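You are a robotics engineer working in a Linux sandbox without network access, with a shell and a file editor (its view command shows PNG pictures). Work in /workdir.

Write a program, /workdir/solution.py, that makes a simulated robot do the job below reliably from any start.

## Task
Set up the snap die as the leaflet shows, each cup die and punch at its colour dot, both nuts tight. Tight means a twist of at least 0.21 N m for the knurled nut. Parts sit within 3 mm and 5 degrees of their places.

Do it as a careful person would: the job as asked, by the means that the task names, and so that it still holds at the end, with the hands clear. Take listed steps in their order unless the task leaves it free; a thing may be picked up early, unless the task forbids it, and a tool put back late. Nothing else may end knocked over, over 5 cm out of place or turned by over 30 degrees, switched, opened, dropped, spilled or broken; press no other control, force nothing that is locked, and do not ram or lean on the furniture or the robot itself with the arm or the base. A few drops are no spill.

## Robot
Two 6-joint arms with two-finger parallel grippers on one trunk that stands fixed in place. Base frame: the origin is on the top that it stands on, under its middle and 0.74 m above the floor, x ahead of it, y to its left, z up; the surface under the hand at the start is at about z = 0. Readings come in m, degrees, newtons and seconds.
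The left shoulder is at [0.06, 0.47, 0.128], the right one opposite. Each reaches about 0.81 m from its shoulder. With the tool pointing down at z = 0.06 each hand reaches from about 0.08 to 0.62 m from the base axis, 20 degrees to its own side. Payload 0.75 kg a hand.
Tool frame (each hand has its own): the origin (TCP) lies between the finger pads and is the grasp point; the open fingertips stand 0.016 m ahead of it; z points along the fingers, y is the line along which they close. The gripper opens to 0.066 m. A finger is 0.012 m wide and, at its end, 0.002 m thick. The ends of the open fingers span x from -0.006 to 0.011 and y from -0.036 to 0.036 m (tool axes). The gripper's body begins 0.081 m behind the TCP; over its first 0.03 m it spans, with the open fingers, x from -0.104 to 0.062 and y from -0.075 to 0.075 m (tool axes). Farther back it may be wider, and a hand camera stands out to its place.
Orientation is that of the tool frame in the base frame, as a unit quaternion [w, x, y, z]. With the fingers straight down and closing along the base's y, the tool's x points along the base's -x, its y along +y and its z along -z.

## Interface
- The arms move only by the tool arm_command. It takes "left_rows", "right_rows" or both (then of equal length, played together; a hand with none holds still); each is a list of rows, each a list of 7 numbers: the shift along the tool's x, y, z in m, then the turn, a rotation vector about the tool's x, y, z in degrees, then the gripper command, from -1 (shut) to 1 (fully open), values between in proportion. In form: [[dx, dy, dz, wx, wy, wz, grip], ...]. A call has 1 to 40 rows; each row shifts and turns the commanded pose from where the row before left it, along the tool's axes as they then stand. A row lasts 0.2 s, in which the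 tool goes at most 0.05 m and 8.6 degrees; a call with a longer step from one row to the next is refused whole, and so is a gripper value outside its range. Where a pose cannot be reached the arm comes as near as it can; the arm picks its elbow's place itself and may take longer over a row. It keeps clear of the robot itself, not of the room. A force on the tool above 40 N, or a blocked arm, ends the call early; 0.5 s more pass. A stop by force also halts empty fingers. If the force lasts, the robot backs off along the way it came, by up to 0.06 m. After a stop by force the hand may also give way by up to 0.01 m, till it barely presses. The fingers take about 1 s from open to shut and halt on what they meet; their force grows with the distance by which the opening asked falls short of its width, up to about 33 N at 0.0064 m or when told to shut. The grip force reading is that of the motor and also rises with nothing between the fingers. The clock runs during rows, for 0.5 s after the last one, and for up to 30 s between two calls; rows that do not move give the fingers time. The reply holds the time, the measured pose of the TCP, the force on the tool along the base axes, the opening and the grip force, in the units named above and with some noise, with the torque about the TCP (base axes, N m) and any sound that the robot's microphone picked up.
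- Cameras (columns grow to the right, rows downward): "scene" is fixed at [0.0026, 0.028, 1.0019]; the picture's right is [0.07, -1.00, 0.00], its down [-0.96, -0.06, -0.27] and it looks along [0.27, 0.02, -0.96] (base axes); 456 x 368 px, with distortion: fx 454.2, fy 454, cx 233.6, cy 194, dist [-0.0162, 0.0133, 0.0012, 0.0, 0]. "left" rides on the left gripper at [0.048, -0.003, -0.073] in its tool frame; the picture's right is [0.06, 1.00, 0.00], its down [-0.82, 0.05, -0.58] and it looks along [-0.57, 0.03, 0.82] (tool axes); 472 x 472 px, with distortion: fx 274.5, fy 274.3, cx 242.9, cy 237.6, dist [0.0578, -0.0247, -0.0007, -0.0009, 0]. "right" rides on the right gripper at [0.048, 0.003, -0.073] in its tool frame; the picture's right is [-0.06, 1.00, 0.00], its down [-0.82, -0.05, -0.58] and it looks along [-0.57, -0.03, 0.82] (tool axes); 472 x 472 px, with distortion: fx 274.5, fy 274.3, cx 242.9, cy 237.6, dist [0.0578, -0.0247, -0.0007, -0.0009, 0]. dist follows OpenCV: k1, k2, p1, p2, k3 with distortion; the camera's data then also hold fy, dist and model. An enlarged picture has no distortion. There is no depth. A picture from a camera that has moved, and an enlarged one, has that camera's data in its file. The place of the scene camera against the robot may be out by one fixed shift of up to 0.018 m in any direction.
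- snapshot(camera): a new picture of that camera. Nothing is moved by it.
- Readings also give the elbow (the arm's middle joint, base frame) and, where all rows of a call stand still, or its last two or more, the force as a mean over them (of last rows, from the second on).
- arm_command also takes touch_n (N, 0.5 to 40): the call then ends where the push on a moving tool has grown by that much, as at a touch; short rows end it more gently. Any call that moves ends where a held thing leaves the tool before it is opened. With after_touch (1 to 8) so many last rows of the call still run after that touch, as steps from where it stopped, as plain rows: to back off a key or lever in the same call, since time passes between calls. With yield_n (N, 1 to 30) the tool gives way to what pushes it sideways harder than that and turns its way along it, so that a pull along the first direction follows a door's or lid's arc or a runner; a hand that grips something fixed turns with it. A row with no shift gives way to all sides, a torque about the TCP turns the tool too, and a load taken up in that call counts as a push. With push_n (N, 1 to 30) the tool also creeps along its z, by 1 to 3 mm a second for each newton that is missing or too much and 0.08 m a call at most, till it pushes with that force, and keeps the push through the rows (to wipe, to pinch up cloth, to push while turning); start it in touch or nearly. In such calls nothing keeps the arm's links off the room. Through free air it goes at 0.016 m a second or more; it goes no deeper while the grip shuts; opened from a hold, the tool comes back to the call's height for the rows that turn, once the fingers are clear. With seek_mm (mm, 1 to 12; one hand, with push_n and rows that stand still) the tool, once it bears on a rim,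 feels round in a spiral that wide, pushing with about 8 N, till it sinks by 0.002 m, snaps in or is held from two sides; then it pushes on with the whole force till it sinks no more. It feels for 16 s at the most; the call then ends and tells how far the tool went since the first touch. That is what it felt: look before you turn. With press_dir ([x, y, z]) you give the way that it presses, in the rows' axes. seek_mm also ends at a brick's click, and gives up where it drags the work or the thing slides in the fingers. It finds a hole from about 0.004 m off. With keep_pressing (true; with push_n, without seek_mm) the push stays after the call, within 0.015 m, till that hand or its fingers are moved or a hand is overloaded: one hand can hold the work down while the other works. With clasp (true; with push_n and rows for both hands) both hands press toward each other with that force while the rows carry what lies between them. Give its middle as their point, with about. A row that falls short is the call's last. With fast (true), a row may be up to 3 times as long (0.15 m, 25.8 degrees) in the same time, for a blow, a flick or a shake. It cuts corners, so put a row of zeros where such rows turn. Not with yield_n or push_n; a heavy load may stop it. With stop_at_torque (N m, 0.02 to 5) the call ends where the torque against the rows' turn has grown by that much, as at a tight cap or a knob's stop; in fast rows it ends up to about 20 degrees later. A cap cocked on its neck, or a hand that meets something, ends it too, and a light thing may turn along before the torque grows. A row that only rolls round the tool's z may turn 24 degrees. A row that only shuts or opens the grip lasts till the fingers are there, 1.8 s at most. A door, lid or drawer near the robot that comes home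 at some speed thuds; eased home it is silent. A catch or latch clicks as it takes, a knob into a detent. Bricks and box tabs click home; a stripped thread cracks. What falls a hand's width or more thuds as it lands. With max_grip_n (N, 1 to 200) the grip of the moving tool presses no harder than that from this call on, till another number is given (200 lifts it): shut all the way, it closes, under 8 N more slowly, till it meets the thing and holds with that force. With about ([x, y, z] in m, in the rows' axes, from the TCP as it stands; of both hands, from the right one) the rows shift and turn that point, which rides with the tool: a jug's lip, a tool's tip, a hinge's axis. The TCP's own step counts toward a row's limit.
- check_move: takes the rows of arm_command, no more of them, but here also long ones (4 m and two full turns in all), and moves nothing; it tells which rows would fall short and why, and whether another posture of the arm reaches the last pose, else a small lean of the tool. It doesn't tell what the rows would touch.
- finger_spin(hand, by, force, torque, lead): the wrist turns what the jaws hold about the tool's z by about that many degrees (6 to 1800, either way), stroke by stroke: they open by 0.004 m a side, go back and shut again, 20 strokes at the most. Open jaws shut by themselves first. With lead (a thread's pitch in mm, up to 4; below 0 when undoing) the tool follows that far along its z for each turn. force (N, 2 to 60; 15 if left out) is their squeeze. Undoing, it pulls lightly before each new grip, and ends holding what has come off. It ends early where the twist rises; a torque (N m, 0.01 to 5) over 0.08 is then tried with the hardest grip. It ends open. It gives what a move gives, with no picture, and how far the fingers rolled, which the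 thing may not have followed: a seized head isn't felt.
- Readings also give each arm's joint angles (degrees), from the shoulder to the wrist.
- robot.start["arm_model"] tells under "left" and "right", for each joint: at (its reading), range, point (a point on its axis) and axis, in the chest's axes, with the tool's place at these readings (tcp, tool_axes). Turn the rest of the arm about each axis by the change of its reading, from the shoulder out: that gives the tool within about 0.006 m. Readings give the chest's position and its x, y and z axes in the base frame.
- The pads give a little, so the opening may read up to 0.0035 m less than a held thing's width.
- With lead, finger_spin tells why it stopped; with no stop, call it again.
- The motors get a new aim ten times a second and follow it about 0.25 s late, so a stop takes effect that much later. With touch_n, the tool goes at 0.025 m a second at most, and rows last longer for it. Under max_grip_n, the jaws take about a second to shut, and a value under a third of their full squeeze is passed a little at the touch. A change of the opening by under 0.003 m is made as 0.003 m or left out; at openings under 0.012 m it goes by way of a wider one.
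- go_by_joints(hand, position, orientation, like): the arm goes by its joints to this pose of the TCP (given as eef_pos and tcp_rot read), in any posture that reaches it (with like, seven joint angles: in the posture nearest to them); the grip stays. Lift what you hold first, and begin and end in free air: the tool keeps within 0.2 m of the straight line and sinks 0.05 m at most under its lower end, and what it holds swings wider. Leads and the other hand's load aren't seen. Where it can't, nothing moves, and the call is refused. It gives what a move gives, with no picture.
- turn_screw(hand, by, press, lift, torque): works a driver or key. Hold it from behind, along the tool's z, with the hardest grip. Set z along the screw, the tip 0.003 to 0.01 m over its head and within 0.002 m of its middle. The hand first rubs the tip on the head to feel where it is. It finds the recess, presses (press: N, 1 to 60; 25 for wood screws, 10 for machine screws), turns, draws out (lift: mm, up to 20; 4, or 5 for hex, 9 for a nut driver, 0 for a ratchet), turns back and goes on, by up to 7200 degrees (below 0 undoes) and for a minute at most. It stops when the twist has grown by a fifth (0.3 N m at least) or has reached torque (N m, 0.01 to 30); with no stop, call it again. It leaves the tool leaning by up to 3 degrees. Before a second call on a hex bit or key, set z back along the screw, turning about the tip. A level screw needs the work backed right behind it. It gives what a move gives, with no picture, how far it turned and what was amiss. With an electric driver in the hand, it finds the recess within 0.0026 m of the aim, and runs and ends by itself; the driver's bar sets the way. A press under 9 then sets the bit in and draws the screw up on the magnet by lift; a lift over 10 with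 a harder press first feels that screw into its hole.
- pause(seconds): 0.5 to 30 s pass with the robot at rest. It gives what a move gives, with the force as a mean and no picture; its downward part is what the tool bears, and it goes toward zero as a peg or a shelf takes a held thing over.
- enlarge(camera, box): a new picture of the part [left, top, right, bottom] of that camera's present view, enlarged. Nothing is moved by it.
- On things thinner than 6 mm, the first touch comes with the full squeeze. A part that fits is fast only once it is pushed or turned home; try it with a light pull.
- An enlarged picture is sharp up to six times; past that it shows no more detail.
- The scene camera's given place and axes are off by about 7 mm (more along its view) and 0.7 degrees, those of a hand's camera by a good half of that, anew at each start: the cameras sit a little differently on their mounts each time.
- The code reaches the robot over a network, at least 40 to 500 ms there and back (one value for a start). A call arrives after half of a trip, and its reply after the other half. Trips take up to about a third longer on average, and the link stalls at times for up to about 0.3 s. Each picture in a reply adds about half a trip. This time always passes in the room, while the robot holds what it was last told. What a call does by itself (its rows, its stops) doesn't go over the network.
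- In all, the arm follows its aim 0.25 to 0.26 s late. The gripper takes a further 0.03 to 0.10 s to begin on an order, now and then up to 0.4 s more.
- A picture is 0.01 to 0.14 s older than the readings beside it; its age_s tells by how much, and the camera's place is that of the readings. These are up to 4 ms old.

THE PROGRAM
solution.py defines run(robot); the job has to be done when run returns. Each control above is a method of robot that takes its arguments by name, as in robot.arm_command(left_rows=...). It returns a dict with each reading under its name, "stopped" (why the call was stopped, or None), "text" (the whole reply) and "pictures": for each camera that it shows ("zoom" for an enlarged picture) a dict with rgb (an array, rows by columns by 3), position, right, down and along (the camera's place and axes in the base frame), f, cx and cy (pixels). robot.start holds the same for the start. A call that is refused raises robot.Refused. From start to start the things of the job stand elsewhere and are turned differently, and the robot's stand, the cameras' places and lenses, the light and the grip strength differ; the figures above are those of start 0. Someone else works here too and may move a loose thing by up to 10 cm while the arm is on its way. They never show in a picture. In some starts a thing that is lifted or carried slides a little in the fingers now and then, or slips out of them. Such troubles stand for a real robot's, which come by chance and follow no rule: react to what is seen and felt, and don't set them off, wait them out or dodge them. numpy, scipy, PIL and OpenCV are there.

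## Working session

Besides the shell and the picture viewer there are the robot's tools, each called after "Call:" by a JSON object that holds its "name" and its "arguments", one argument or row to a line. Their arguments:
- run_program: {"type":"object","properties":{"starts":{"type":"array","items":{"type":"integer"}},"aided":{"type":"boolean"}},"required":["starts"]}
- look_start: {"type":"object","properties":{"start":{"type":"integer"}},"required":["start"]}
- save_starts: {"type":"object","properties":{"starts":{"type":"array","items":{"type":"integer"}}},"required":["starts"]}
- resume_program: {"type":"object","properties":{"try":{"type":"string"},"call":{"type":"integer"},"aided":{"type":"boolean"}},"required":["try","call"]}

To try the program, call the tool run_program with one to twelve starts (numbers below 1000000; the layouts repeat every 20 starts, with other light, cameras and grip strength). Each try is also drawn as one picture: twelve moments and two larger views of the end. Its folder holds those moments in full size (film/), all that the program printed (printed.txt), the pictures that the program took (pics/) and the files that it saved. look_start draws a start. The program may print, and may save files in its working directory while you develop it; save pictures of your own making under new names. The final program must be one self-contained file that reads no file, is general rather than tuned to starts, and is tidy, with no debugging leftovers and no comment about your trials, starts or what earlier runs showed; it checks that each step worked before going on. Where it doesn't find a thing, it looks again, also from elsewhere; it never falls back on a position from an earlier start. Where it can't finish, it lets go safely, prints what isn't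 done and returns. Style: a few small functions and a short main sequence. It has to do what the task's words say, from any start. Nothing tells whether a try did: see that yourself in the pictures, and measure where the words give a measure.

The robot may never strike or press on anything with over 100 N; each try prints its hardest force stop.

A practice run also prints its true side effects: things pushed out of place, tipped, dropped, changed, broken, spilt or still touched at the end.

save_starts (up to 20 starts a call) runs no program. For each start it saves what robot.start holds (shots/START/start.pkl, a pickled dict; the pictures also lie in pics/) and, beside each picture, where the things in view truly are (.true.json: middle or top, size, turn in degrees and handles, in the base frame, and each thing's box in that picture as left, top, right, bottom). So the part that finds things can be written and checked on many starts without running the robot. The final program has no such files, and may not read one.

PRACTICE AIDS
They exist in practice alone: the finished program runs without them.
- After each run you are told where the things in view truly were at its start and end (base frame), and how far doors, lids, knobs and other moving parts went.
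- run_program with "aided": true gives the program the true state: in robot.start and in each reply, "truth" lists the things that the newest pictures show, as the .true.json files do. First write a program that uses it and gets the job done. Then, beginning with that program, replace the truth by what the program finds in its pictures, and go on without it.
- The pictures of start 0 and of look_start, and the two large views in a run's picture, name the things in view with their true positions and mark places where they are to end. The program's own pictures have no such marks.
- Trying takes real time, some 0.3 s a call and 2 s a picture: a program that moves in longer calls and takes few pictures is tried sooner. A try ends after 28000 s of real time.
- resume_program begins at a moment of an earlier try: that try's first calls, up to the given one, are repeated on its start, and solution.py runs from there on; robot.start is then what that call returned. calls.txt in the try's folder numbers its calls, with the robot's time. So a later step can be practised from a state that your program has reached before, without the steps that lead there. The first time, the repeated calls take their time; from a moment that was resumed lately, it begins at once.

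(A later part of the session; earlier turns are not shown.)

```bash
cd /workdir; cat x1.py; ls runs; cat g5.py g6.py; cat rp.py dl.py u12.py mkds.py sh.py
```

```text
def run(robot):
    out=[]
    for side in ('left','right'):
        arm=Arm(robot,side); sh=arm.calibration.shoulder; C=[arm.reading.copy()]
        def go(Qs,tag,rest=0):
            steps=[]
            for q in Qs:
                P=links_for(sh,q)[-1]; steps+=rows_through([C[0],P],30); C[0]=P
            arm.send(steps+[np.zeros(6)]*rest); out.append((side,tag,np.array(Qs[-1]),arm.joints(arm.reading),arm.reply['stopped'],arm.reply[side+'_wrist_force']))
        if side=='left':
            other=Arm(robot,'right'); other.travel(hand_pose((-90,-370,200),30,0))
        else: arm.take_in(robot.pause(seconds=.5)); C[0]=arm.reading.copy()
        base=joints_for(sh,hand_pose((300,0,170),-60*arm.sign,10)); q0=arm.joints(C[0])
        go(list(np.linspace(q0,base,20)[1:]),'base',1)
        v=np.array([.5,-1,1,.5,-.7,.5])
        for t in list(np.arange(.5,6.1,.5))+list(np.arange(5.5,-.1,-.5))+list(np.arange(.25,4.1,.25)): go([base+v*t],'tri')
        for k in range(5): go([base+v*4+(1,-4,-2,1.5,2,1.5),base+v*4],'rep',1)
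        for k in range(5): go([base+v*4+(1,-4,-2,1.5,2,1.5)]+[base+v*4+np.array((1,-4,-2,1.5,2,1.5))*f for f in(1,.6,.3,.1,0)],'slow',1)
        for t in np.arange(5,16,1): go([base+v*t],'sweep')
        go(list(np.linspace(base+v*15,joints_for(sh,hand_pose((225,370*arm.sign,200),-30*arm.sign,0)),20)[1:]),'park',1)
    pickle.dump(out,open('x.pkl','wb'))
002_start1
003_start5
004_start5
005_start5
007_start0
007_start2
007_start3
007_start5
008_start5
009_start0
009_start11
009_start14
009_start15
009_start18
009_start2
009_start21
009_start3
009_start4
009_start6
009_start8
009_start9
010_start0
010_start5
011_start5
012_start1
012_start13
012_start17
012_start19
012_start3
012_start7
013_start1
013_start19
from efit import *
from xlib import R_of
import pickle
np.set_printoptions(precision=2,suppress=True,linewidth=170)
pics=[];M=[];ws=[]
for st in(5,0,2,3):
    L=pickle.load(open(f'runs/007_start{st}/log.pkl','rb'))
    for h in('right','left'):
        E=[e for e in L if e['tag']=='cal' and e['cam']==h]
        p=dict(E[0]['pic']); p['rgb']=np.percentile([e['pic']['rgb'] for e in E],75,axis=0).astype(np.uint8); pics.append(p)
        m=[inv(T_of(R_of(e['read'][h+'_tcp_rot']),e['read'][h+'_eef_pos']))@camT(e['pic']) for e in E]
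        M.append(T_of(Rot.from_matrix([a[:3,:3] for a in m]).mean().as_matrix(),np.mean([a[:3,3] for a in m],0)))
        if st==5: print(M[-1][:3,3]*1000,M[-1][:3,:3].round(4).tolist())
F0=np.array([5.,0,2,18,22,17,2.,0])
def fing(F,w=.033):
    F=F/1000; o=[]
    for s in(1,-1):
        a=np.array([F[0],s*(w+F[1]),.016]); b=np.array([-F[0],s*(w+F[7]),.016]); c=a+[0,s*F[2],0]
        o+=[seg(a,b,8),seg(c,c+np.array([F[3],s*F[4],-.06])*.45,16),seg(b,b+np.array([-F[5],s*F[6],-.06])*.6,16)]
    return cat(o)
def tips(p):
    g=cv2.GaussianBlur(p['rgb'].max(2),(0,0),1)<95; n,lab=cv2.connectedComponents(g.astype(np.uint8)); o=[]
    for s,seed in((1,(2,2)),(-1,(2,-3))):
        half=g.copy(); half[:,slice(236,None) if s>0 else slice(0,236)]=0; half[:140]=0; half[260:]=0
        y,x=np.nonzero(half); i=np.argmax(s*x-y*.6); o.append([x[i],y[i]])
    return np.array(o,float)
X=[]
for p,m in zip(pics,M):
    u=tips(p); P=np.array([[.005,-.033,.016],[.005,.033,.016]])
    s=least_squares(lambda x:(pix(p,app(inv(m@expT(np.r_[x,0,0,0])),P))-u).ravel(),np.zeros(3)); X.append(np.r_[s.x,0,0,0]); print(u.ravel(),s.x*1000)
def model(x,k):
    T=inv(M[k]@expT(x[8+6*k:14+6*k])); P,t=fing(x[:8]); return app(T,P),t@T[:3,:3].T
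x,s=fit(pics,model,np.r_[F0,np.ravel(X)],Rs=(14,10,6,4,3,2),prior=lambda x:np.r_[(x[:8]-F0)*[.3,30,.3,.1,.1,.1,.3,30],(x[8:].reshape(-1,6)[:,3:]/.002).ravel()])
print(x[:8],np.median(abs(s.fun))); print(x[8:].reshape(-1,6)*[1000,1000,1000,57,57,57])
ims=[draw(pics[k],model(x,k)[0],2)[260:660] for k in(0,2,4,5)]
cv2.imwrite('v/a.png',np.vstack([np.hstack(ims[:2]),np.hstack(ims[2:])]))
import pickle
src=open('g4.py').read().split("e=D[5][0]")[0]; exec(src)
L=pickle.load(open('runs/005_start5/log.pkl','rb'))
X={'right':np.r_[np.radians([0.66,0.51,-0.22,-2.82,1.2,1.13]),np.zeros(6),np.array([1.26,-3.21,11.95])/1000,np.radians([-.09,-.09,-.07])],
   'left':np.r_[np.radians([0.54,-0.61,1.27,-1.83,-0.69,-0.74]),np.zeros(6),np.array([1.69,-.43,.14])/1000,np.radians([-.28,.64,.32])]}
def Ttrue(e): return model(dict(h=e['cam'],read=e['read'],C=camT(e['pic'])),X[e['cam']])
def hit(e,uv,z):
    p=e['pic']; T=Ttrue(e); u=471-np.array(uv,float); d=T[:3,:3]@[(u[0]-p['cx'])/p['f'],(u[1]-p['cy'])/p['f'],1]; return T[:3,3]+d*(z-T[2,3])/d[2]
def rings(D,eye,spec):
    o=[]
    for kind,*a in spec(D/1000):
        if kind=='c': o.append(circle([0,0,a[1]],a[0],28))
        if kind=='n': o.append(arc([0,0,a[1]],a[0],eye,14,True,a[2] if len(a)>2 else 1))
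        if kind=='s': o.append(sil([0,0],a[0],a[1],a[2],eye,8))
    return cat(o)
ims=[]
def go(i,uv,ztop,D0,spec,w):
    e=L[i]; c=hit(e,uv,ztop); Ti=inv(Ttrue(e)); D0=np.array(D0,float)
    def m(x,k):
        T=Ti@T_of(Rv([x[3],x[4],0]),c+x[:3]); P,t=rings(x[5:],inv(T)[:3,3],spec); return app(T,P),t@T[:3,:3].T
    x,s=fit([e['pic']],m,np.r_[np.zeros(5),D0],Rs=(10,8,6,4,3,2),prior=lambda x:np.r_[(x[5:]-D0)*w,x[2]/.003,x[3:5]/.001])
    print(e['tag'],(c+x[:3])*1000,np.degrees(x[3:5]),x[5:],np.median(abs(s.fun))); ims.append(draw(e['pic'],m(x,0)[0],1.3)[::-1,::-1])
cup=lambda D:[('c',D[1],0),('n',D[0],-D[2]),('s',D[0],-D[2],-D[3]),('n',D[0],-D[3]),('n',D[4],-D[5],.8),('s',D[4],-D[5],-D[5]+.002)]
for i,uv in((29,[266,148]),(31,[266,138]),(33,[265,154])): go(i,uv,.034,[10,8.7,1.3,15,6,25],cup,np.array([100,1,1,1,1,1]))
go(25,[193,64],.059,[11,9.6,1.3,10,6,50,4],lambda D:[('c',D[1],0),('c',D[6],0),('n',D[0],-D[2]),('s',D[0],-D[2],-D[3]),('n',D[0],-D[3]),('n',D[4],-D[5]),('s',D[4],-D[5],-.025)],np.array([1,1,1,1,1,100,1]))
go(23,[164,147],.023,[14.2,4.4,14],lambda D:[('c',D[0],0),('c',D[1],0),('n',D[0],-D[2]),('s',D[0],0,-D[2])],np.array([1,1,100]))
go(35,[256,142],.054,[10,6.5,45],lambda D:[('c',D[1],0),('n',D[0],-D[2]),('s',D[0],0,-D[2])],np.array([1,1,100]))
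cv2.imwrite('v/a.png',np.vstack([np.hstack(ims[:3]),np.hstack(ims[3:])]))
def bar(i,u0,u1,ztop,D0,holes):
    e=L[i]; a,b=hit(e,u0,ztop),hit(e,u1,ztop); print(np.linalg.norm(a-b)); c=(a+b)/2; yaw=np.arctan2(*(b-a)[1::-1]); Ti=inv(Ttrue(e)); D0=np.array(D0,float)
    def m(x,k):
        T=Ti@T_of(Rv([0,0,yaw]),c)@expT(x[:6]); D=x[6:]/1000; l,w=D[:2]
        o=[seg([-l,w,0],[l,w,0],30),seg([-l,-w,0],[l,-w,0],30),seg([l,-w,0],[l,w,0],8),seg([-l,-w,0],[-l,w,0],8)]+[circle([y,0,0],r) for y,r in holes(D)]
        P,t=cat(o); return app(T,P),t@T[:3,:3].T
    x,s=fit([e['pic']],m,np.r_[np.zeros(6),D0],Rs=(14,10,8,6,4,3,2),prior=lambda x:np.r_[(x[6:]-D0)*[.3,.3,100,.3,.3,.3][:len(D0)]]); print(e['tag'],x[:3]*1000,np.degrees(x[3:6]),x[6:],np.median(abs(s.fun)))
    return draw(e['pic'],m(x,0)[0],1.3)[::-1,::-1]
a=bar(21,[151,54],[261,396],.014,[52,7,35,3.5],lambda D:[(-D[2],D[3]),(D[2],D[3])])
b=bar(27,[25,108],[434,330],.032,[102,18,85,6.5,34,6.3],lambda D:[(-D[2],D[3]),(D[2],D[3]),(0,D[5]),(D[4],D[5]),(-D[4],D[5])])
E7=pickle.load(open('runs/007_start5/log.pkl','rb')); e=[e for e in E7 if e['tag']=='grip'][0]
c=cv2.resize(e['pic']['rgb'][::-1,::-1,::-1][270:472,180:382],(614,614),interpolation=cv2.INTER_CUBIC)
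cv2.imwrite('v/b.png',np.hstack([a,b,c]))
# pins and posts
T5=pickle.load(open('T5.pkl','rb')); pics=[];Ts=[]
for i in(0,4,8,12):
    for k in(1,2,3): pics.append(L[i+k]['pic']); Ts.append(inv(camT(pics[-1]))@camT(L[i]['pic'])@T5[i])
def m(x,k):
    D=x/1000; eye=inv(Ts[k])[:3,3]; o=[]
    for s in(1,-1): o+=[circle([D[0],s*D[1],D[2]],D[3],12),sil([D[0],s*D[1]],D[4],0,.007,eye,4),arc([D[0],s*D[1],0],D[4],eye,6),circle([-.008,s*.085,D[5]],D[6],16)]
    P,t=cat(o); return app(Ts[k],P),t@Ts[k][:3,:3].T
for h in(10,12,14):
  x,s=fit(pics,m,[28,35,h,1.9,3,74.5,3],Rs=(5,4,3,2)); print(x,np.mean(abs(s.fun)<.5))
# import rp; rp.load(run, ncalls) -> replays and exposes everything in rp.G
import sys,glob,pickle,os,cv2
def source(extra=''):
    G={}
    s=''.join(open(f).read() for f in sorted(glob.glob('/workdir/src/*.py')))+open('/workdir/dev.py').read()+extra
    open('/workdir/v/replay_src.py','w').write(s); exec(compile(s,'/workdir/v/replay_src.py','exec'),G); return G
class End(BaseException): pass
def decode(r): return dict(r,pictures={c:dict(p,rgb=cv2.imdecode(p['rgb'],1)) for c,p in r['pictures'].items()})
def load(run,N,quiet=True):
    G=source(); st,calls=pickle.load(open(run+'/calls.pkl','rb'))
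    os.system('rm -rf /workdir/v/r; mkdir -p /workdir/v/r'); G['DEV']['replay']='/workdir/v/r/'
    if quiet: G['note']=lambda *a,**k:None
    class R:
        Refused=type('Refused',(Exception,),{}); start=st; i=0
        def __getattr__(s,name):
            def call(**k):
                if s.i>=min(N,len(calls)): raise End()
                n,_,r=calls[s.i]
                if n!=name: print('diverged at',s.i,n,name); raise End()
                s.i+=1; return decode(r)
            return call
    try: G['run'](R())
    except End: pass
    G['calls']=calls; G['bench']=G['DEV']['bench']; return G
import rp,pickle,numpy as np,cv2,sys,time
G=rp.source(); globals().update(G)
def data(run): return pickle.load(open('data/'+run+'.pkl','rb'))
def mkview(d):
    v=View(dict(d['pic'],rgb=cv2.imdecode(d['pic']['rgb'],1)),d['tool']@d['mount'],d['white']); v.mask_fingers(d['tool'],d['opening']); return v
def grid(I,c,f='v/a.png'):
    I=list(I)
    while len(I)%c: I.append(I[0]*0)
    cv2.imwrite(f,np.vstack([np.hstack(I[i:i+c]) for i in range(0,len(I),c)]))
def crop(v,p,r=30,size=150,im=None):
    u=v.pixels(p); s=r*v.focus[0]/v.depths(p); im=v.rgb[...,::-1] if im is None else im
    M=np.array([[-2*s/size,0,u[0]+s],[0,-2*s/size,u[1]+s]]); return np.uint8(np.clip(cv2.warpAffine(im,M,(size,size),flags=cv2.WARP_INVERSE_MAP|cv2.INTER_CUBIC),0,255))
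from dl import *
KIND={v:k for k,v in NM.items()}
RUNS=['012_start%d'%s for s in (1,3,7,13,17,19)]
def true_pose(t):
    k=KIND[t['name']]; return shift(*t['c'])@turn(z=t['yaw']+90)@shift(z=-HT[k]/2)
if __name__=='__main__':
  S={}
  for rn in RUNS:
    for d in data(rn):
        if d['tag'] not in('learn','inspect','track','seated'): continue
        v=mkview(d); v.cover(BOLSTER+HOLDERS,np.eye(4)); hsv=cv2.cvtColor(v.rgb/v.white,cv2.COLOR_RGB2HSV)
        for t in d['truth']:
            if t['name'] not in KIND or t['tilt']>1 or t['name']=='punch plate' or not v.shows(t['c'][None]+(0,0,6))[0] or v.depths(t['c'])>260: continue
            p=Part(KIND[t['name']],'c'); P=true_pose(t); u=v.pixels(apply(P,p.body.corners())); g=pixel_grid(np.clip(u.min(0),0,470),np.clip(u.max(0),1,471),2)
            if g.size<20: continue
            D=v.cast(p.solids,P,g); m=(D.argmin(0)==0)&np.isfinite(D[0])&(sample(v.free_depth,g,0)>D[0]-3); m=cv2.erode(np.uint8(m),np.ones((3,3)))>0
            if m.sum()<10: continue
            x=sample(hsv,g,0)[m]; h=np.median((x[:,0]+20)%360)-20; col='red' if h<20 else 'yellow' if h<80 else 'green' if h<180 else 'blue'
            S.setdefault((p.kind,col),[]).append(x[np.random.choice(len(x),40)])
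        g=np.random.rand(300,3)*(300,760,0)+(-120,-380,9); g=g[v.shows(g)&(v.depths(g)<300)]
        if len(g): S.setdefault(('board',''),[]).append(sample(hsv,v.pixels(g)[None],0)[0])
        g=np.random.rand(300,3)*(100,760,0)+(-240,-380,0); g=g[v.shows(g)&(v.depths(g)<300)]
        if len(g): S.setdefault(('table',''),[]).append(sample(hsv,v.pixels(g)[None],0)[0])
  for k,L in sorted(S.items()):
    x=np.vstack(L); x[:,0]=(x[:,0]+20)%360-20; x[:,1]*=100; print(k,len(L),*[np.percentile(x[:,j],(2,10,50,90,98)).round().astype(int) for j in range(3)])
  pickle.dump(S,open('hsv.pkl','wb'))
  im=np.full((500,1000,3),255,np.uint8)
  for k,c in [(('board',''),(160,160,160)),(('table',''),(200,220,200)),(('nut','yellow'),(0,0,255)),(('edge guide','yellow'),(255,0,0)),(('punch','yellow'),(0,180,0)),(('cup die','yellow'),(0,0,0)),(('punch','red'),(200,0,200)),(('cup die','red'),(200,0,200)),(('punch','green'),(200,200,0)),(('cup die','green'),(200,200,0))]:
    x=np.vstack(S[k]); x=x[np.random.choice(len(x),6000 if k[0]=='board' else 1200)]
    for h,s,_ in x: cv2.circle(im,(int(((h+20)%360)*5),int(500-s*500)),1,c,-1)
  for h in range(0,180,10): cv2.line(im,((h+20)*5,0),((h+20)*5,500),(220,220,220)); cv2.putText(im,str(h),((h+20)*5,495),0,.4,0)
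  for s in range(1,10): cv2.line(im,(0,s*50),(1000,s*50),(220,220,220))
  cv2.imwrite('v/a.png',im)
# mkds.py rn...: dataset of all snapshots with calibrated cameras and truths
import rp,sys,pickle,re,numpy as np
for rn in sys.argv[1:]:
    G=rp.load('runs/'+rn,37); globals().update(G)
    for arm in bench.arms: arm.correction=np.eye(4)
    start=DEV['start']; B=np.array([t['centre'] for t in start['truth'] if t['name']=='die bolster'][0])*[1000,1000,0]
    tags={}
    for l in open('runs/'+rn+'/log.txt'):
        m=re.match(r'(\d+)/\d+ (inspect|track|inhand|seated|learn)',l)
        if m: tags[int(m[1])]=m[2]
    out=[]; lastr=start
    for i,(n,k,r) in enumerate(calls):
        if n!='snapshot': lastr=r; continue
        arm=bench.arms[k['camera']=='right']; arm.take_in(lastr)
        out.append(dict(i=i+1,tag=tags.get(i+1,'look'),side=arm.side,pic=r['pictures'][arm.side],tool=arm.pose(),mount=arm.mount,white=arm.white,opening=arm.opening,
            truth=[dict(name=t['name'],c=np.array(t['centre'])*1000-B,tilt=t['tilt'],yaw=t['yaw'],size=t['size']) for t in r['truth'] if 'tilt' in t]))
    pickle.dump(out,open('data/'+rn+'.pkl','wb')); print(rn,len(out))
# sh.py folder regex [cols] [size] : montage of dev shots
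import sys,glob,re,cv2,numpy as np
F=[f for d in sys.argv[1].split(',') for f in sorted(glob.glob(d+'/s0*.jpg')+glob.glob(d+'/s1*.jpg')) if re.search(sys.argv[2],f.split('/')[-1])]; c=int(sys.argv[3]) if len(sys.argv)>3 else 6; z=int(sys.argv[4]) if len(sys.argv)>4 else 300
I=[cv2.resize(cv2.imread(f),(z,z),interpolation=cv2.INTER_AREA) for f in F]
while len(I)%c: I.append(I[0]*0)
cv2.imwrite('/workdir/v/a.png',np.vstack([np.hstack(I[i:i+c]) for i in range(0,len(I),c)])); print(len(F))
```

```bash
cd /workdir && cat g1.py g2.py g3.py g4.py; head -50 g3.txt; ls -la runs/01[3-9]* | head -30
```

```text
from efit import *
import pickle
np.set_printoptions(precision=2,suppress=True,linewidth=150)
L=pickle.load(open('runs/005_start5/log.pkl','rb'))
# manual points (flipped picture coords) in views 0,4,12
def unflip(u,ox=0,oy=0): return 471-(np.array(u,float)-[ox,oy])
p=L[0]['pic']
K=lambda p:np.array([[p['f'],0,p['cx']],[0,p['fy'],p['cy']],[0,0,1]])
ok,r,t=cv2.solvePnP(np.array([[.04,.105,0],[.04,-.105,0],[-.04,-.105,0],[-.04,.105,0]]),unflip([[61,299],[350,284],[380,405],[38,440]]),K(p),p['dist'],flags=cv2.SOLVEPNP_IPPE)
T=inv(T_of(Rv(r.ravel()),t.ravel())); print(T[:3,3]*1000+[315,-45,0],camT(p)[:3,3]*1000,np.degrees(rv(T[:3,:3]@camT(p)[:3,:3].T)))
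for n,u in dict(h0=[164,367],h1=[216,362],h2=[266,358],d0=[163,405],d1=[218,400],d2=[270,395],pin=[158,310],post=[80,376],post2=[342,353],he=[174,367],de=[172,405]).items():
    v=cv2.undistortPoints(unflip(u)[None,None],K(p),p['dist']).ravel(); d=T[:3,:3]@[*v,1]; print(n,(T[:3,3]-d*T[2,3]/d[2])*1000)
from efit import *
import pickle
np.set_printoptions(precision=2,suppress=True,linewidth=150)
L=pickle.load(open('runs/005_start5/log.pkl','rb'))
names='hx hp hr dx dr px py pr ph ptr qy qr qh qtr qth'.split()
D0=np.array([-7,34,6.5,-29,5.5,29,35,3,12,2,80,6,62,3,76])
def bol(D,eye,full=True):
    d=dict(zip(names,D/1000)); o=[]
    c=[[.04,.105,0],[.04,-.105,0],[-.04,-.105,0],[-.04,.105,0]]
    for i in range(4):
        nrm=np.array(c[i])+c[(i+1)%4]
        o.append(seg(c[i],c[(i+1)%4],30))
    for k in(-1,0,1): o+=[circle([d['hx'],k*d['hp'],0],d['hr']),circle([d['dx'],k*d['hp'],0],d['dr'])]
    if full:
      for k in(-1,1):
        o+=[circle([d['px'],k*d['py'],d['ph']],d['ptr'],12),arc([d['px'],k*d['py'],0],d['pr'],eye,8),sil([d['px'],k*d['py']],d['pr'],0,.007,eye,4)]
        o+=[sil([d['hx'],k*d['qy']],d['qr'],0,.055,eye,15),arc([d['hx'],k*d['qy'],0],d['qr'],eye,10),circle([d['hx'],k*d['qy'],d['qth']],d['qtr'],12)]
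    return cat(o)
K=lambda p:np.array([[p['f'],0,p['cx']],[0,p['fy'],p['cy']],[0,0,1]])
def unflip(u,oy=0): return 471-(np.array(u,float)-[0,oy])
man={0:([[.04,.105,0],[.04,-.105,0],[-.04,-.105,0],[-.04,.105,0]],unflip([[61,299],[350,284],[380,405],[38,440]])),
 4:([[.04,.105,0],[-.04,.105,0],[-.029,.034,0],[-.029,-.034,0],[-.007,-.034,0],[-.007,.034,0]],unflip([[260,637],[163,639],[175,720],[174,823],[208,821],[205,719]],472)),
 12:([[.04,.105,0],[.04,-.105,0],[-.04,-.105,0],[-.04,.105,0]],unflip([[350,1127],[251,1401],[127,1322],[264,1100]],944))}
Ts={}
for i,(P,u) in man.items():
    p=L[i]['pic']; ok,r,t=cv2.solvePnP(np.array(P),u,K(p),p['dist'],flags=cv2.SOLVEPNP_IPPE); Ts[i]=T_of(Rv(r.ravel()),t.ravel())
W=T_of(np.eye(3),[.315,-.045,.029])
for i,j in((8,4),(16,4)):
    E=Ts[j]@inv(W)@camT(L[j]['pic'])  # true cam <- read cam
    Ts[i]=E@inv(camT(L[i]['pic']))@W
for i in Ts:
    def m(x,k):
        T=expT(x)@Ts[i]; P,t=bol(D0,inv(T)[:3,3],False); return app(T,P),t@T[:3,:3].T
    x,s=fit([L[i]['pic']],m,np.zeros(6),Rs=(20,12,12,8,5,3,2)); Ts[i]=expT(x)@Ts[i]; print(i,np.median(abs(s.fun)))
idx=sorted(Ts); pics=[L[i+k]['pic'] for i in idx for k in range(4)]
def Tk(x,k):
    i=idx[k//4]; return inv(camT(pics[k]))@camT(L[i]['pic'])@expT(x[k//4*6:k//4*6+6])@Ts[i]
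def m(x,k):
    T=Tk(x,k); P,t=bol(x[30:],inv(T)[:3,3]); return app(T,P),t@T[:3,:3].T
x,s=fit(pics,m,np.r_[np.zeros(30),D0],Rs=(14,10,6,4,3,2),prior=lambda x:(x[30:]-D0)*.01)
print(dict(zip(names,x[30:].round(2).tolist())),np.median(abs(s.fun)))
for k,i in enumerate(idx):
    T=W@inv(Tk(x,4*k)); C=camT(L[i]['pic']); print(i,(T[:3,3]-C[:3,3])*1000,np.degrees(rv(T[:3,:3]@C[:3,:3].T)),'in cam',np.degrees(rv(C[:3,:3].T@T[:3,:3])),L[i]['read']['right_joint angles'])
pickle.dump({i:Tk(x,4*k) for k,i in enumerate(idx)},open('T5.pkl','wb'))
ims=[draw(pics[k],m(x,k)[0],1.3) for k in(4,7,8,12,13,16)]
cv2.imwrite('v/a.png',np.vstack([np.hstack(ims[:3]),np.hstack(ims[3:])]))
from efit import *
import pickle,sys
np.set_printoptions(precision=2,suppress=True,linewidth=170)
def bol(eye):
    o=[]; c=np.array([[.04,.105,0],[.04,-.105,0],[-.04,-.105,0],[-.04,.105,0]])
    for i in range(4):
        a,b=c[i],c[(i+1)%4]; n=int(np.linalg.norm(a-b)/.005)
        o.append(seg(a,b,n))
    for k in(-1,0,1): o+=[circle([-.008,k*.034,0],.0063,16),circle([-.029,k*.034,0],.005,16)]
    for k in(-1,1): o+=[sil([-.008,k*.085],.006,0.01,.055,eye,12)]
    return cat(o)
def find(p,B):
    C=camT(p); gx,gy=np.meshgrid(np.arange(.2,.43,.001),np.arange(-.2,.2,.001),indexing='ij')
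    P=np.stack([gx,gy,0*gx+.045],-1); u=pix(p,app(inv(C),P)).astype(np.float32)
    L=np.log(cv2.remap(p['rgb'],u[...,0],u[...,1],cv2.INTER_LINEAR,borderMode=cv2.BORDER_REPLICATE).astype(np.float32)+15)
    k=np.zeros((21,21),np.float32); yy,xx=np.mgrid[-10:11,-10:11]; r=np.hypot(xx,yy)
    ins=(r<3.5)/np.sum(r<3.5); cen=cv2.filter2D(L,-1,ins); d=[]
    for a in np.arange(8)*np.pi/4:
        d.append(cen-np.roll(cv2.GaussianBlur(L,(0,0),1),(int(round(9*np.cos(a))),int(round(9*np.sin(a)))),(0,1)))
    d=np.array(d); m=lambda w:np.clip((d@np.array(w,np.float32)).min(0),0,.5)
    hole=m([-.33,-.33,-.33]); dots=np.max([m([1,-1,0]),m([-1,1,0]),m([0,1,-1])],0)
    H,D=[cv2.dilate(cv2.GaussianBlur(a,(0,0),1.5),np.ones((3,3))) for a in(hole,dots)]
    pts=np.array([[x,k*34] for x in(-8,-29) for k in(-1,0,1)],float); best=(0,)
    for yaw in np.radians(np.arange(-12,13,3)):
      for sx in(.9,1,1.1):
        for sy in(.88,.94,1,1.06,1.12):
            o=np.round((pts*[sx,sy])@[[np.cos(yaw),np.sin(yaw)],[-np.sin(yaw),np.cos(yaw)]]).astype(int)
            s=sum(np.roll(H if i<3 else D,tuple(-o[i]),(0,1)) for i in range(6)); i=np.unravel_index(s.argmax(),s.shape)
            if s[i]>best[0]: best=(s[i],o+i)
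    uv=u[np.clip(best[1][:,0],0,229),np.clip(best[1][:,1],0,399)]; P3=np.c_[pts/1000,np.zeros(6)]
    T0=inv(C)@T_of(np.eye(3),[*(P[best[1][1,0],best[1][1,1],:2]+[.008,0]),.045])
    s=least_squares(lambda x:np.r_[(pix(p,app(T0@expT(x),P3))-uv).ravel(),x[:3]/.02,x[3:]/.06],np.zeros(6),loss='soft_l1')
    return T0@expT(s.x),best[0]
if __name__=='__main__':
  out={}
  for st in(5,0,2,3):
    L=pickle.load(open(f'runs/007_start{st}/log.pkl','rb')); B=L[0]['B']; W=T_of(np.eye(3),B); out[st]=[]; ims=[]
    for e in L:
        if e['tag']!='cal': continue
        p=e['pic']; T0,sc=find(p,B); best=None
        for tr in range(5):
            T1=T0@expT(np.r_[0,0,0,[[0,0],[.05,0],[-.05,0],[0,.05],[0,-.05]][tr],0])
            P,t=bol(inv(T1)[:3,3])
            for Rs in((8,5,3),(2,2)):
                m=lambda x,k:(app(T1@expT(x),P),t@(T1@expT(x))[:3,:3].T)
                x,s=fit([p],m,np.zeros(6),Rs=Rs); T1=T1@expT(x); P,t=bol(inv(T1)[:3,3])
            n=np.sum(abs(s.fun)<.5)
            if best is None or n>best[0]: best=(n,T1,s)
        n,T1,s=best; J=s.jac; Cv=np.linalg.inv(J.T@J)*.3**2
        Tt=W@inv(T1); C=camT(p)
        print(st,e['cam'],'%.2f'%sc,n,len(s.fun),(Tt[:3,3]-C[:3,3])*1000,np.degrees(rv(Tt[:3,:3]@C[:3,:3].T)),np.degrees(np.sqrt(np.diag(Cv))[3:]))
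        out[st].append(dict(h=e['cam'],C=C,T=T1,read=e['read'],J=J,n=n,B=B))
        ims.append(draw(p,app(T1,P),1)[::-1,::-1][::2,::2] if 0 else cv2.resize(draw(p,app(T1,P),1),(300,300),interpolation=cv2.INTER_AREA))
    cv2.imwrite(f'v/cal{st}.png',np.vstack([np.hstack(ims[i:i+6]) for i in range(0,24,6)]))
  pickle.dump(out,open('cal.pkl','wb'))
from efit import *
from xlib import R_of,SH
import pickle
np.set_printoptions(precision=2,suppress=True,linewidth=170)
D=pickle.load(open('cal.pkl','rb'))
def axes(h,q):
    s=-1 if h=='left' else 1
    q=np.radians([q[0]*s,q[1],q[3],q[4]*s,q[5],q[6]*s]); p=SH[h].copy(); R=np.eye(3); A=[];P=[]
    for a,ax,l in zip(q,([0,0,1],[0,1,0],[0,1,0],[0,0,1],[0,1,0],[0,0,1]),([0,0,0],[.06,0,.3],[0,0,.2],[0,0,.1],[0,0,.1],[0,0,.1])):
        A.append(R@ax); P.append(p); R=R@Rv(np.array(ax)*a); p=p+R@l
    return np.array(A),np.array(P),p,R
def torque(A,P,tcp):
    ms=[(.8,(P[1]+P[2])/2,1),(.6,(P[2]+P[3])/2,2),(.4,(P[3]+P[4])/2,3),(.3,(P[4]+P[5])/2,4),(.7,P[5],5)]
    return np.array([sum(np.cross(c-P[j],[0,0,-9.81*m])@A[j] for m,c,k in ms if k>=j) for j in range(6)])
def model(e,x):
    h=e['h']; A,P,tcp,R=axes(h,e['read'][h+'_joint angles']); dq=x[:6]+x[6:12]*torque(A,P,tcp); T=np.eye(4)
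    for j in range(6):
        Rj=Rv(A[j]*dq[j]); T=T@T_of(Rj,P[j]-Rj@P[j])
    return T@e['C']@expT(x[12:18])
e=D[5][0]; A,P,tcp,R=axes('right',e['read']['right_joint angles']); print(tcp,e['read']['right_eef_pos'],torque(A,P,tcp))
for name,sig in (('off+mount',np.r_[[.05]*6,[1e-7]*6,[.004]*3,[.007]*3]),('off+flex+mount',np.r_[[.05]*6,1e-7,.01,.01,.05,.05,1e-7,[.004]*3,[.007]*3])):
  print(name)
  for st,L in D.items():
    for h in('right','left'):
        E=[e for e in L if e['h']==h]
        def errs(x):
            o=[]
            for e in E:
                Tt=T_of(np.eye(3),e['B']+[0,0,x[18]])@inv(e['T']); M=model(e,x); c=inv(M)@Tt
                d=inv(e['T'])@inv(M)@T_of(np.eye(3),e['B']+[0,0,x[18]]); d=inv(d)
                d=inv(T_of(np.eye(3),e['B']+[0,0,x[18]]))@M@e['T']
                o.append(np.r_[d[:3,3]*1000,np.degrees(rv(d[:3,:3]))])
            return np.array(o)
        sg=np.r_[sig,1e-5]
        s=least_squares(lambda z:np.r_[(errs(z*sg)/[.4,.4,.4,.15,.15,.1]).ravel(),z],np.zeros(19),loss='soft_l1',f_scale=2); x=s.x*sg
        r=errs(x); print(st,h[0],'off',np.degrees(x[:6]),'flex',np.degrees(x[7:11]),'mnt',x[12:15]*1000,np.degrees(x[15:18]),'med',np.median(abs(r),0))
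        if st==0 and 'flex' in name and h=='right': print(r)
5 right 2.42 177 209 [  3.68  -0.97 -16.43] [-2.74 -2.14  0.22] [0.09 0.11 0.07]
5 right 2.68 241 260 [  8.59   3.48 -11.04] [-2.17 -1.78 -0.06] [0.08 0.09 0.06]
5 right 2.52 216 227 [  4.88   2.56 -14.51] [-2.56 -1.95 -0.13] [0.06 0.1  0.04]
5 right 1.94 191 229 [ -3.24   3.96 -10.4 ] [-3.02  0.67  0.77] [0.09 0.11 0.04]
5 right 2.63 238 249 [  6.4    3.93 -11.4 ] [-2.25 -1.85 -0.49] [0.07 0.11 0.03]
5 right 2.63 231 255 [  8.67   1.53 -12.56] [-1.52 -2.87 -0.83] [0.07 0.08 0.07]
5 right 2.55 192 218 [  4.21   1.33 -15.9 ] [-2.53 -2.3  -0.08] [0.08 0.08 0.07]
5 right 2.72 192 221 [  8.78   2.58 -13.55] [-2.02 -2.21 -0.06] [0.11 0.11 0.08]
5 right 2.55 208 223 [  6.19   0.97 -15.05] [-2.34 -2.38  0.03] [0.07 0.09 0.06]
5 right 2.48 238 254 [  9.78   3.3  -10.78] [-1.51 -2.53 -0.61] [0.06 0.08 0.04]
5 right 2.33 178 184 [  5.23   3.85 -13.35] [-2.65 -1.52 -0.45] [0.06 0.06 0.03]
5 right 2.44 206 230 [  0.64   2.23 -11.82] [-2.87 -1.05 -0.37] [0.09 0.09 0.03]
5 left 2.52 159 215 [-0.62  3.9  -2.85] [0.13 1.6  1.45] [0.11 0.08 0.11]
5 left 1.75 167 251 [ -4.09  -6.5  -19.42] [-3.4   2.03  2.73] [0.1  0.18 0.05]
5 left 2.81 218 257 [-0.51  2.57 -1.29] [-1.16  1.08  1.74] [0.07 0.07 0.02]
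5 left 2.82 179 201 [ 0.16  2.79 -0.8 ] [-1.17  1.3   1.8 ] [0.08 0.12 0.04]
5 left 2.64 168 225 [-1.07  3.13 -1.86] [0.17 1.26 1.28] [0.09 0.12 0.09]
5 left 2.66 231 258 [-1.23  2.15 -0.2 ] [-1.1   0.96  2.14] [0.06 0.07 0.03]
5 left 2.81 200 238 [-1.03  2.77 -1.11] [-0.96  1.02  1.8 ] [0.07 0.07 0.02]
5 left 2.79 221 250 [-0.25  2.89 -1.47] [-0.43  1.03  1.5 ] [0.04 0.08 0.03]
5 left 2.54 153 204 [-0.58  3.93 -1.85] [-0.06  1.28  1.25] [0.1  0.09 0.07]
5 left 2.80 212 241 [-1.3   2.93 -2.21] [-0.71  0.95  1.78] [0.05 0.09 0.03]
5 left 2.80 209 252 [-0.84  3.5  -1.72] [-0.54  0.82  1.25] [0.09 0.12 0.03]
5 left 1.88 198 239 [-1.53  2.46 -0.24] [-1.29  0.96  2.17] [0.06 0.08 0.03]
0 right 2.37 148 231 [-9.39  5.73 -5.17] [2.06 0.66 1.07] [0.07 0.1  0.06]
0 right 2.40 180 259 [-9.6   1.83 -4.74] [ 2.99 -0.39 -1.15] [0.09 0.12 0.05]
0 right 2.12 152 228 [-8.86  5.7  -0.82] [ 2.65  0.63 -0.42] [0.12 0.11 0.08]
0 right 2.76 198 259 [-7.53 -0.62 -5.75] [ 3.21  0.3  -0.72] [0.08 0.08 0.03]
0 right 2.78 195 260 [-4.21 -1.52 -6.12] [3.13 0.8  0.08] [0.1  0.08 0.03]
0 right 2.61 184 258 [-11.54   1.58  -6.55] [2.98 0.6  0.13] [0.11 0.13 0.07]
0 right 2.81 163 229 [-0.42 -0.91 -5.23] [ 3.15  0.78 -0.92] [0.1  0.17 0.04]
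0 right 2.54 195 257 [-5.44 -0.76 -4.09] [ 2.98  0.31 -1.07] [0.07 0.08 0.03]
0 right 2.40 152 232 [-11.35   2.43  -3.37] [2.63 1.07 0.42] [0.13 0.12 0.13]
0 right 2.65 171 225 [-8.45  1.07 -4.29] [ 3.12  0.31 -0.5 ] [0.08 0.09 0.04]
0 right 2.67 197 259 [-8.16 -0.06 -5.97] [ 3.12  0.56 -0.28] [0.09 0.11 0.03]
0 right 2.18 168 247 [-10.23   3.71  -4.25] [2.75 0.5  0.39] [0.08 0.12 0.05]
0 left 2.60 157 236 [ 6.11  1.13 -0.96] [-1.77  2.89  1.61] [0.08 0.11 0.05]
0 left 2.79 152 237 [-0.81 -0.24 -3.04] [-2.7   2.3   1.28] [0.09 0.11 0.05]
0 left 2.72 133 224 [ 6.51  3.89 -1.05] [-1.11  2.97  2.03] [0.08 0.09 0.07]
0 left 2.34 154 239 [-1.66 -5.63 -2.45] [-3.04  1.73  1.94] [0.11 0.13 0.05]
0 left 2.68 179 254 [ 6.13  0.81 -0.85] [-1.93  2.86  1.31] [0.06 0.09 0.03]
0 left 2.65 114 205 [ 5.27  0.13 -0.37] [-1.8   3.14  1.78] [0.12 0.12 0.09]
0 left 2.75 180 258 [ 2.33 -0.7  -3.6 ] [-2.06  2.43  1.72] [0.06 0.12 0.03]
0 left 2.80 145 237 [-1.71  3.03 -8.81] [-3.78  2.89  1.81] [0.11 0.18 0.04]
0 left 2.27 182 255 [7.59 3.08 0.67] [-1.69  3.2   0.97] [0.1  0.13 0.06]
0 left 2.52 165 256 [ 0.46 -3.83 -4.33] [-3.01  1.69  1.6 ] [0.09 0.13 0.05]
0 left 2.73 151 241 [ 4.62  0.59 -1.97] [-1.24  2.8   2.09] [0.05 0.09 0.04]
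0 left 2.16 173 254 [-0.63 -3.72 -2.77] [-3.34  1.85  1.88] [0.08 0.12 0.04]
2 right 2.80 146 206 [-6.62 10.22 -5.06] [-1.11 -1.79  0.44] [0.08 0.13 0.04]
2 right 2.57 158 240 [ 5.49  9.29 -4.65] [ 0.9 -2.3  1. ] [0.11 0.1  0.11]
runs/013_start1:
total 1384
drwxr-xr-x  4 agent agent    4096 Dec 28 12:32 .
drwxr-xr-x 34 agent agent    4096 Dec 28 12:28 ..
-rw-r--r--  1 agent agent    2878 Jan  1  1970 calls.txt
drwxr-xr-x  2 agent agent    4096 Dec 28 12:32 film
-rw-r--r--  1 agent agent 1295763 Jan  1  1970 film.png
drwxr-xr-x  2 agent agent    4096 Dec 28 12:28 pics
-rw-r--r--  1 agent agent       0 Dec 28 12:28 printed.txt
-rw-r--r--  1 agent agent   68675 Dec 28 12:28 solution.py
-rw-r--r--  1 agent agent   25038 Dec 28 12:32 x.pkl

runs/013_start19:
total 1408
drwxr-xr-x  4 agent agent    4096 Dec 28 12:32 .
drwxr-xr-x 34 agent agent    4096 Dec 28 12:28 ..
-rw-r--r--  1 agent agent    2865 Jan  1  1970 calls.txt
drwxr-xr-x  2 agent agent    4096 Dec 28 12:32 film
-rw-r--r--  1 agent agent 1321978 Jan  1  1970 film.png
drwxr-xr-x  2 agent agent    4096 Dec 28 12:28 pics
-rw-r--r--  1 agent agent       0 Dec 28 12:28 printed.txt
-rw-r--r--  1 agent agent   68675 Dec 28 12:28 solution.py
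-rw-r--r--  1 agent agent   25038 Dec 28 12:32 x.pkl
```

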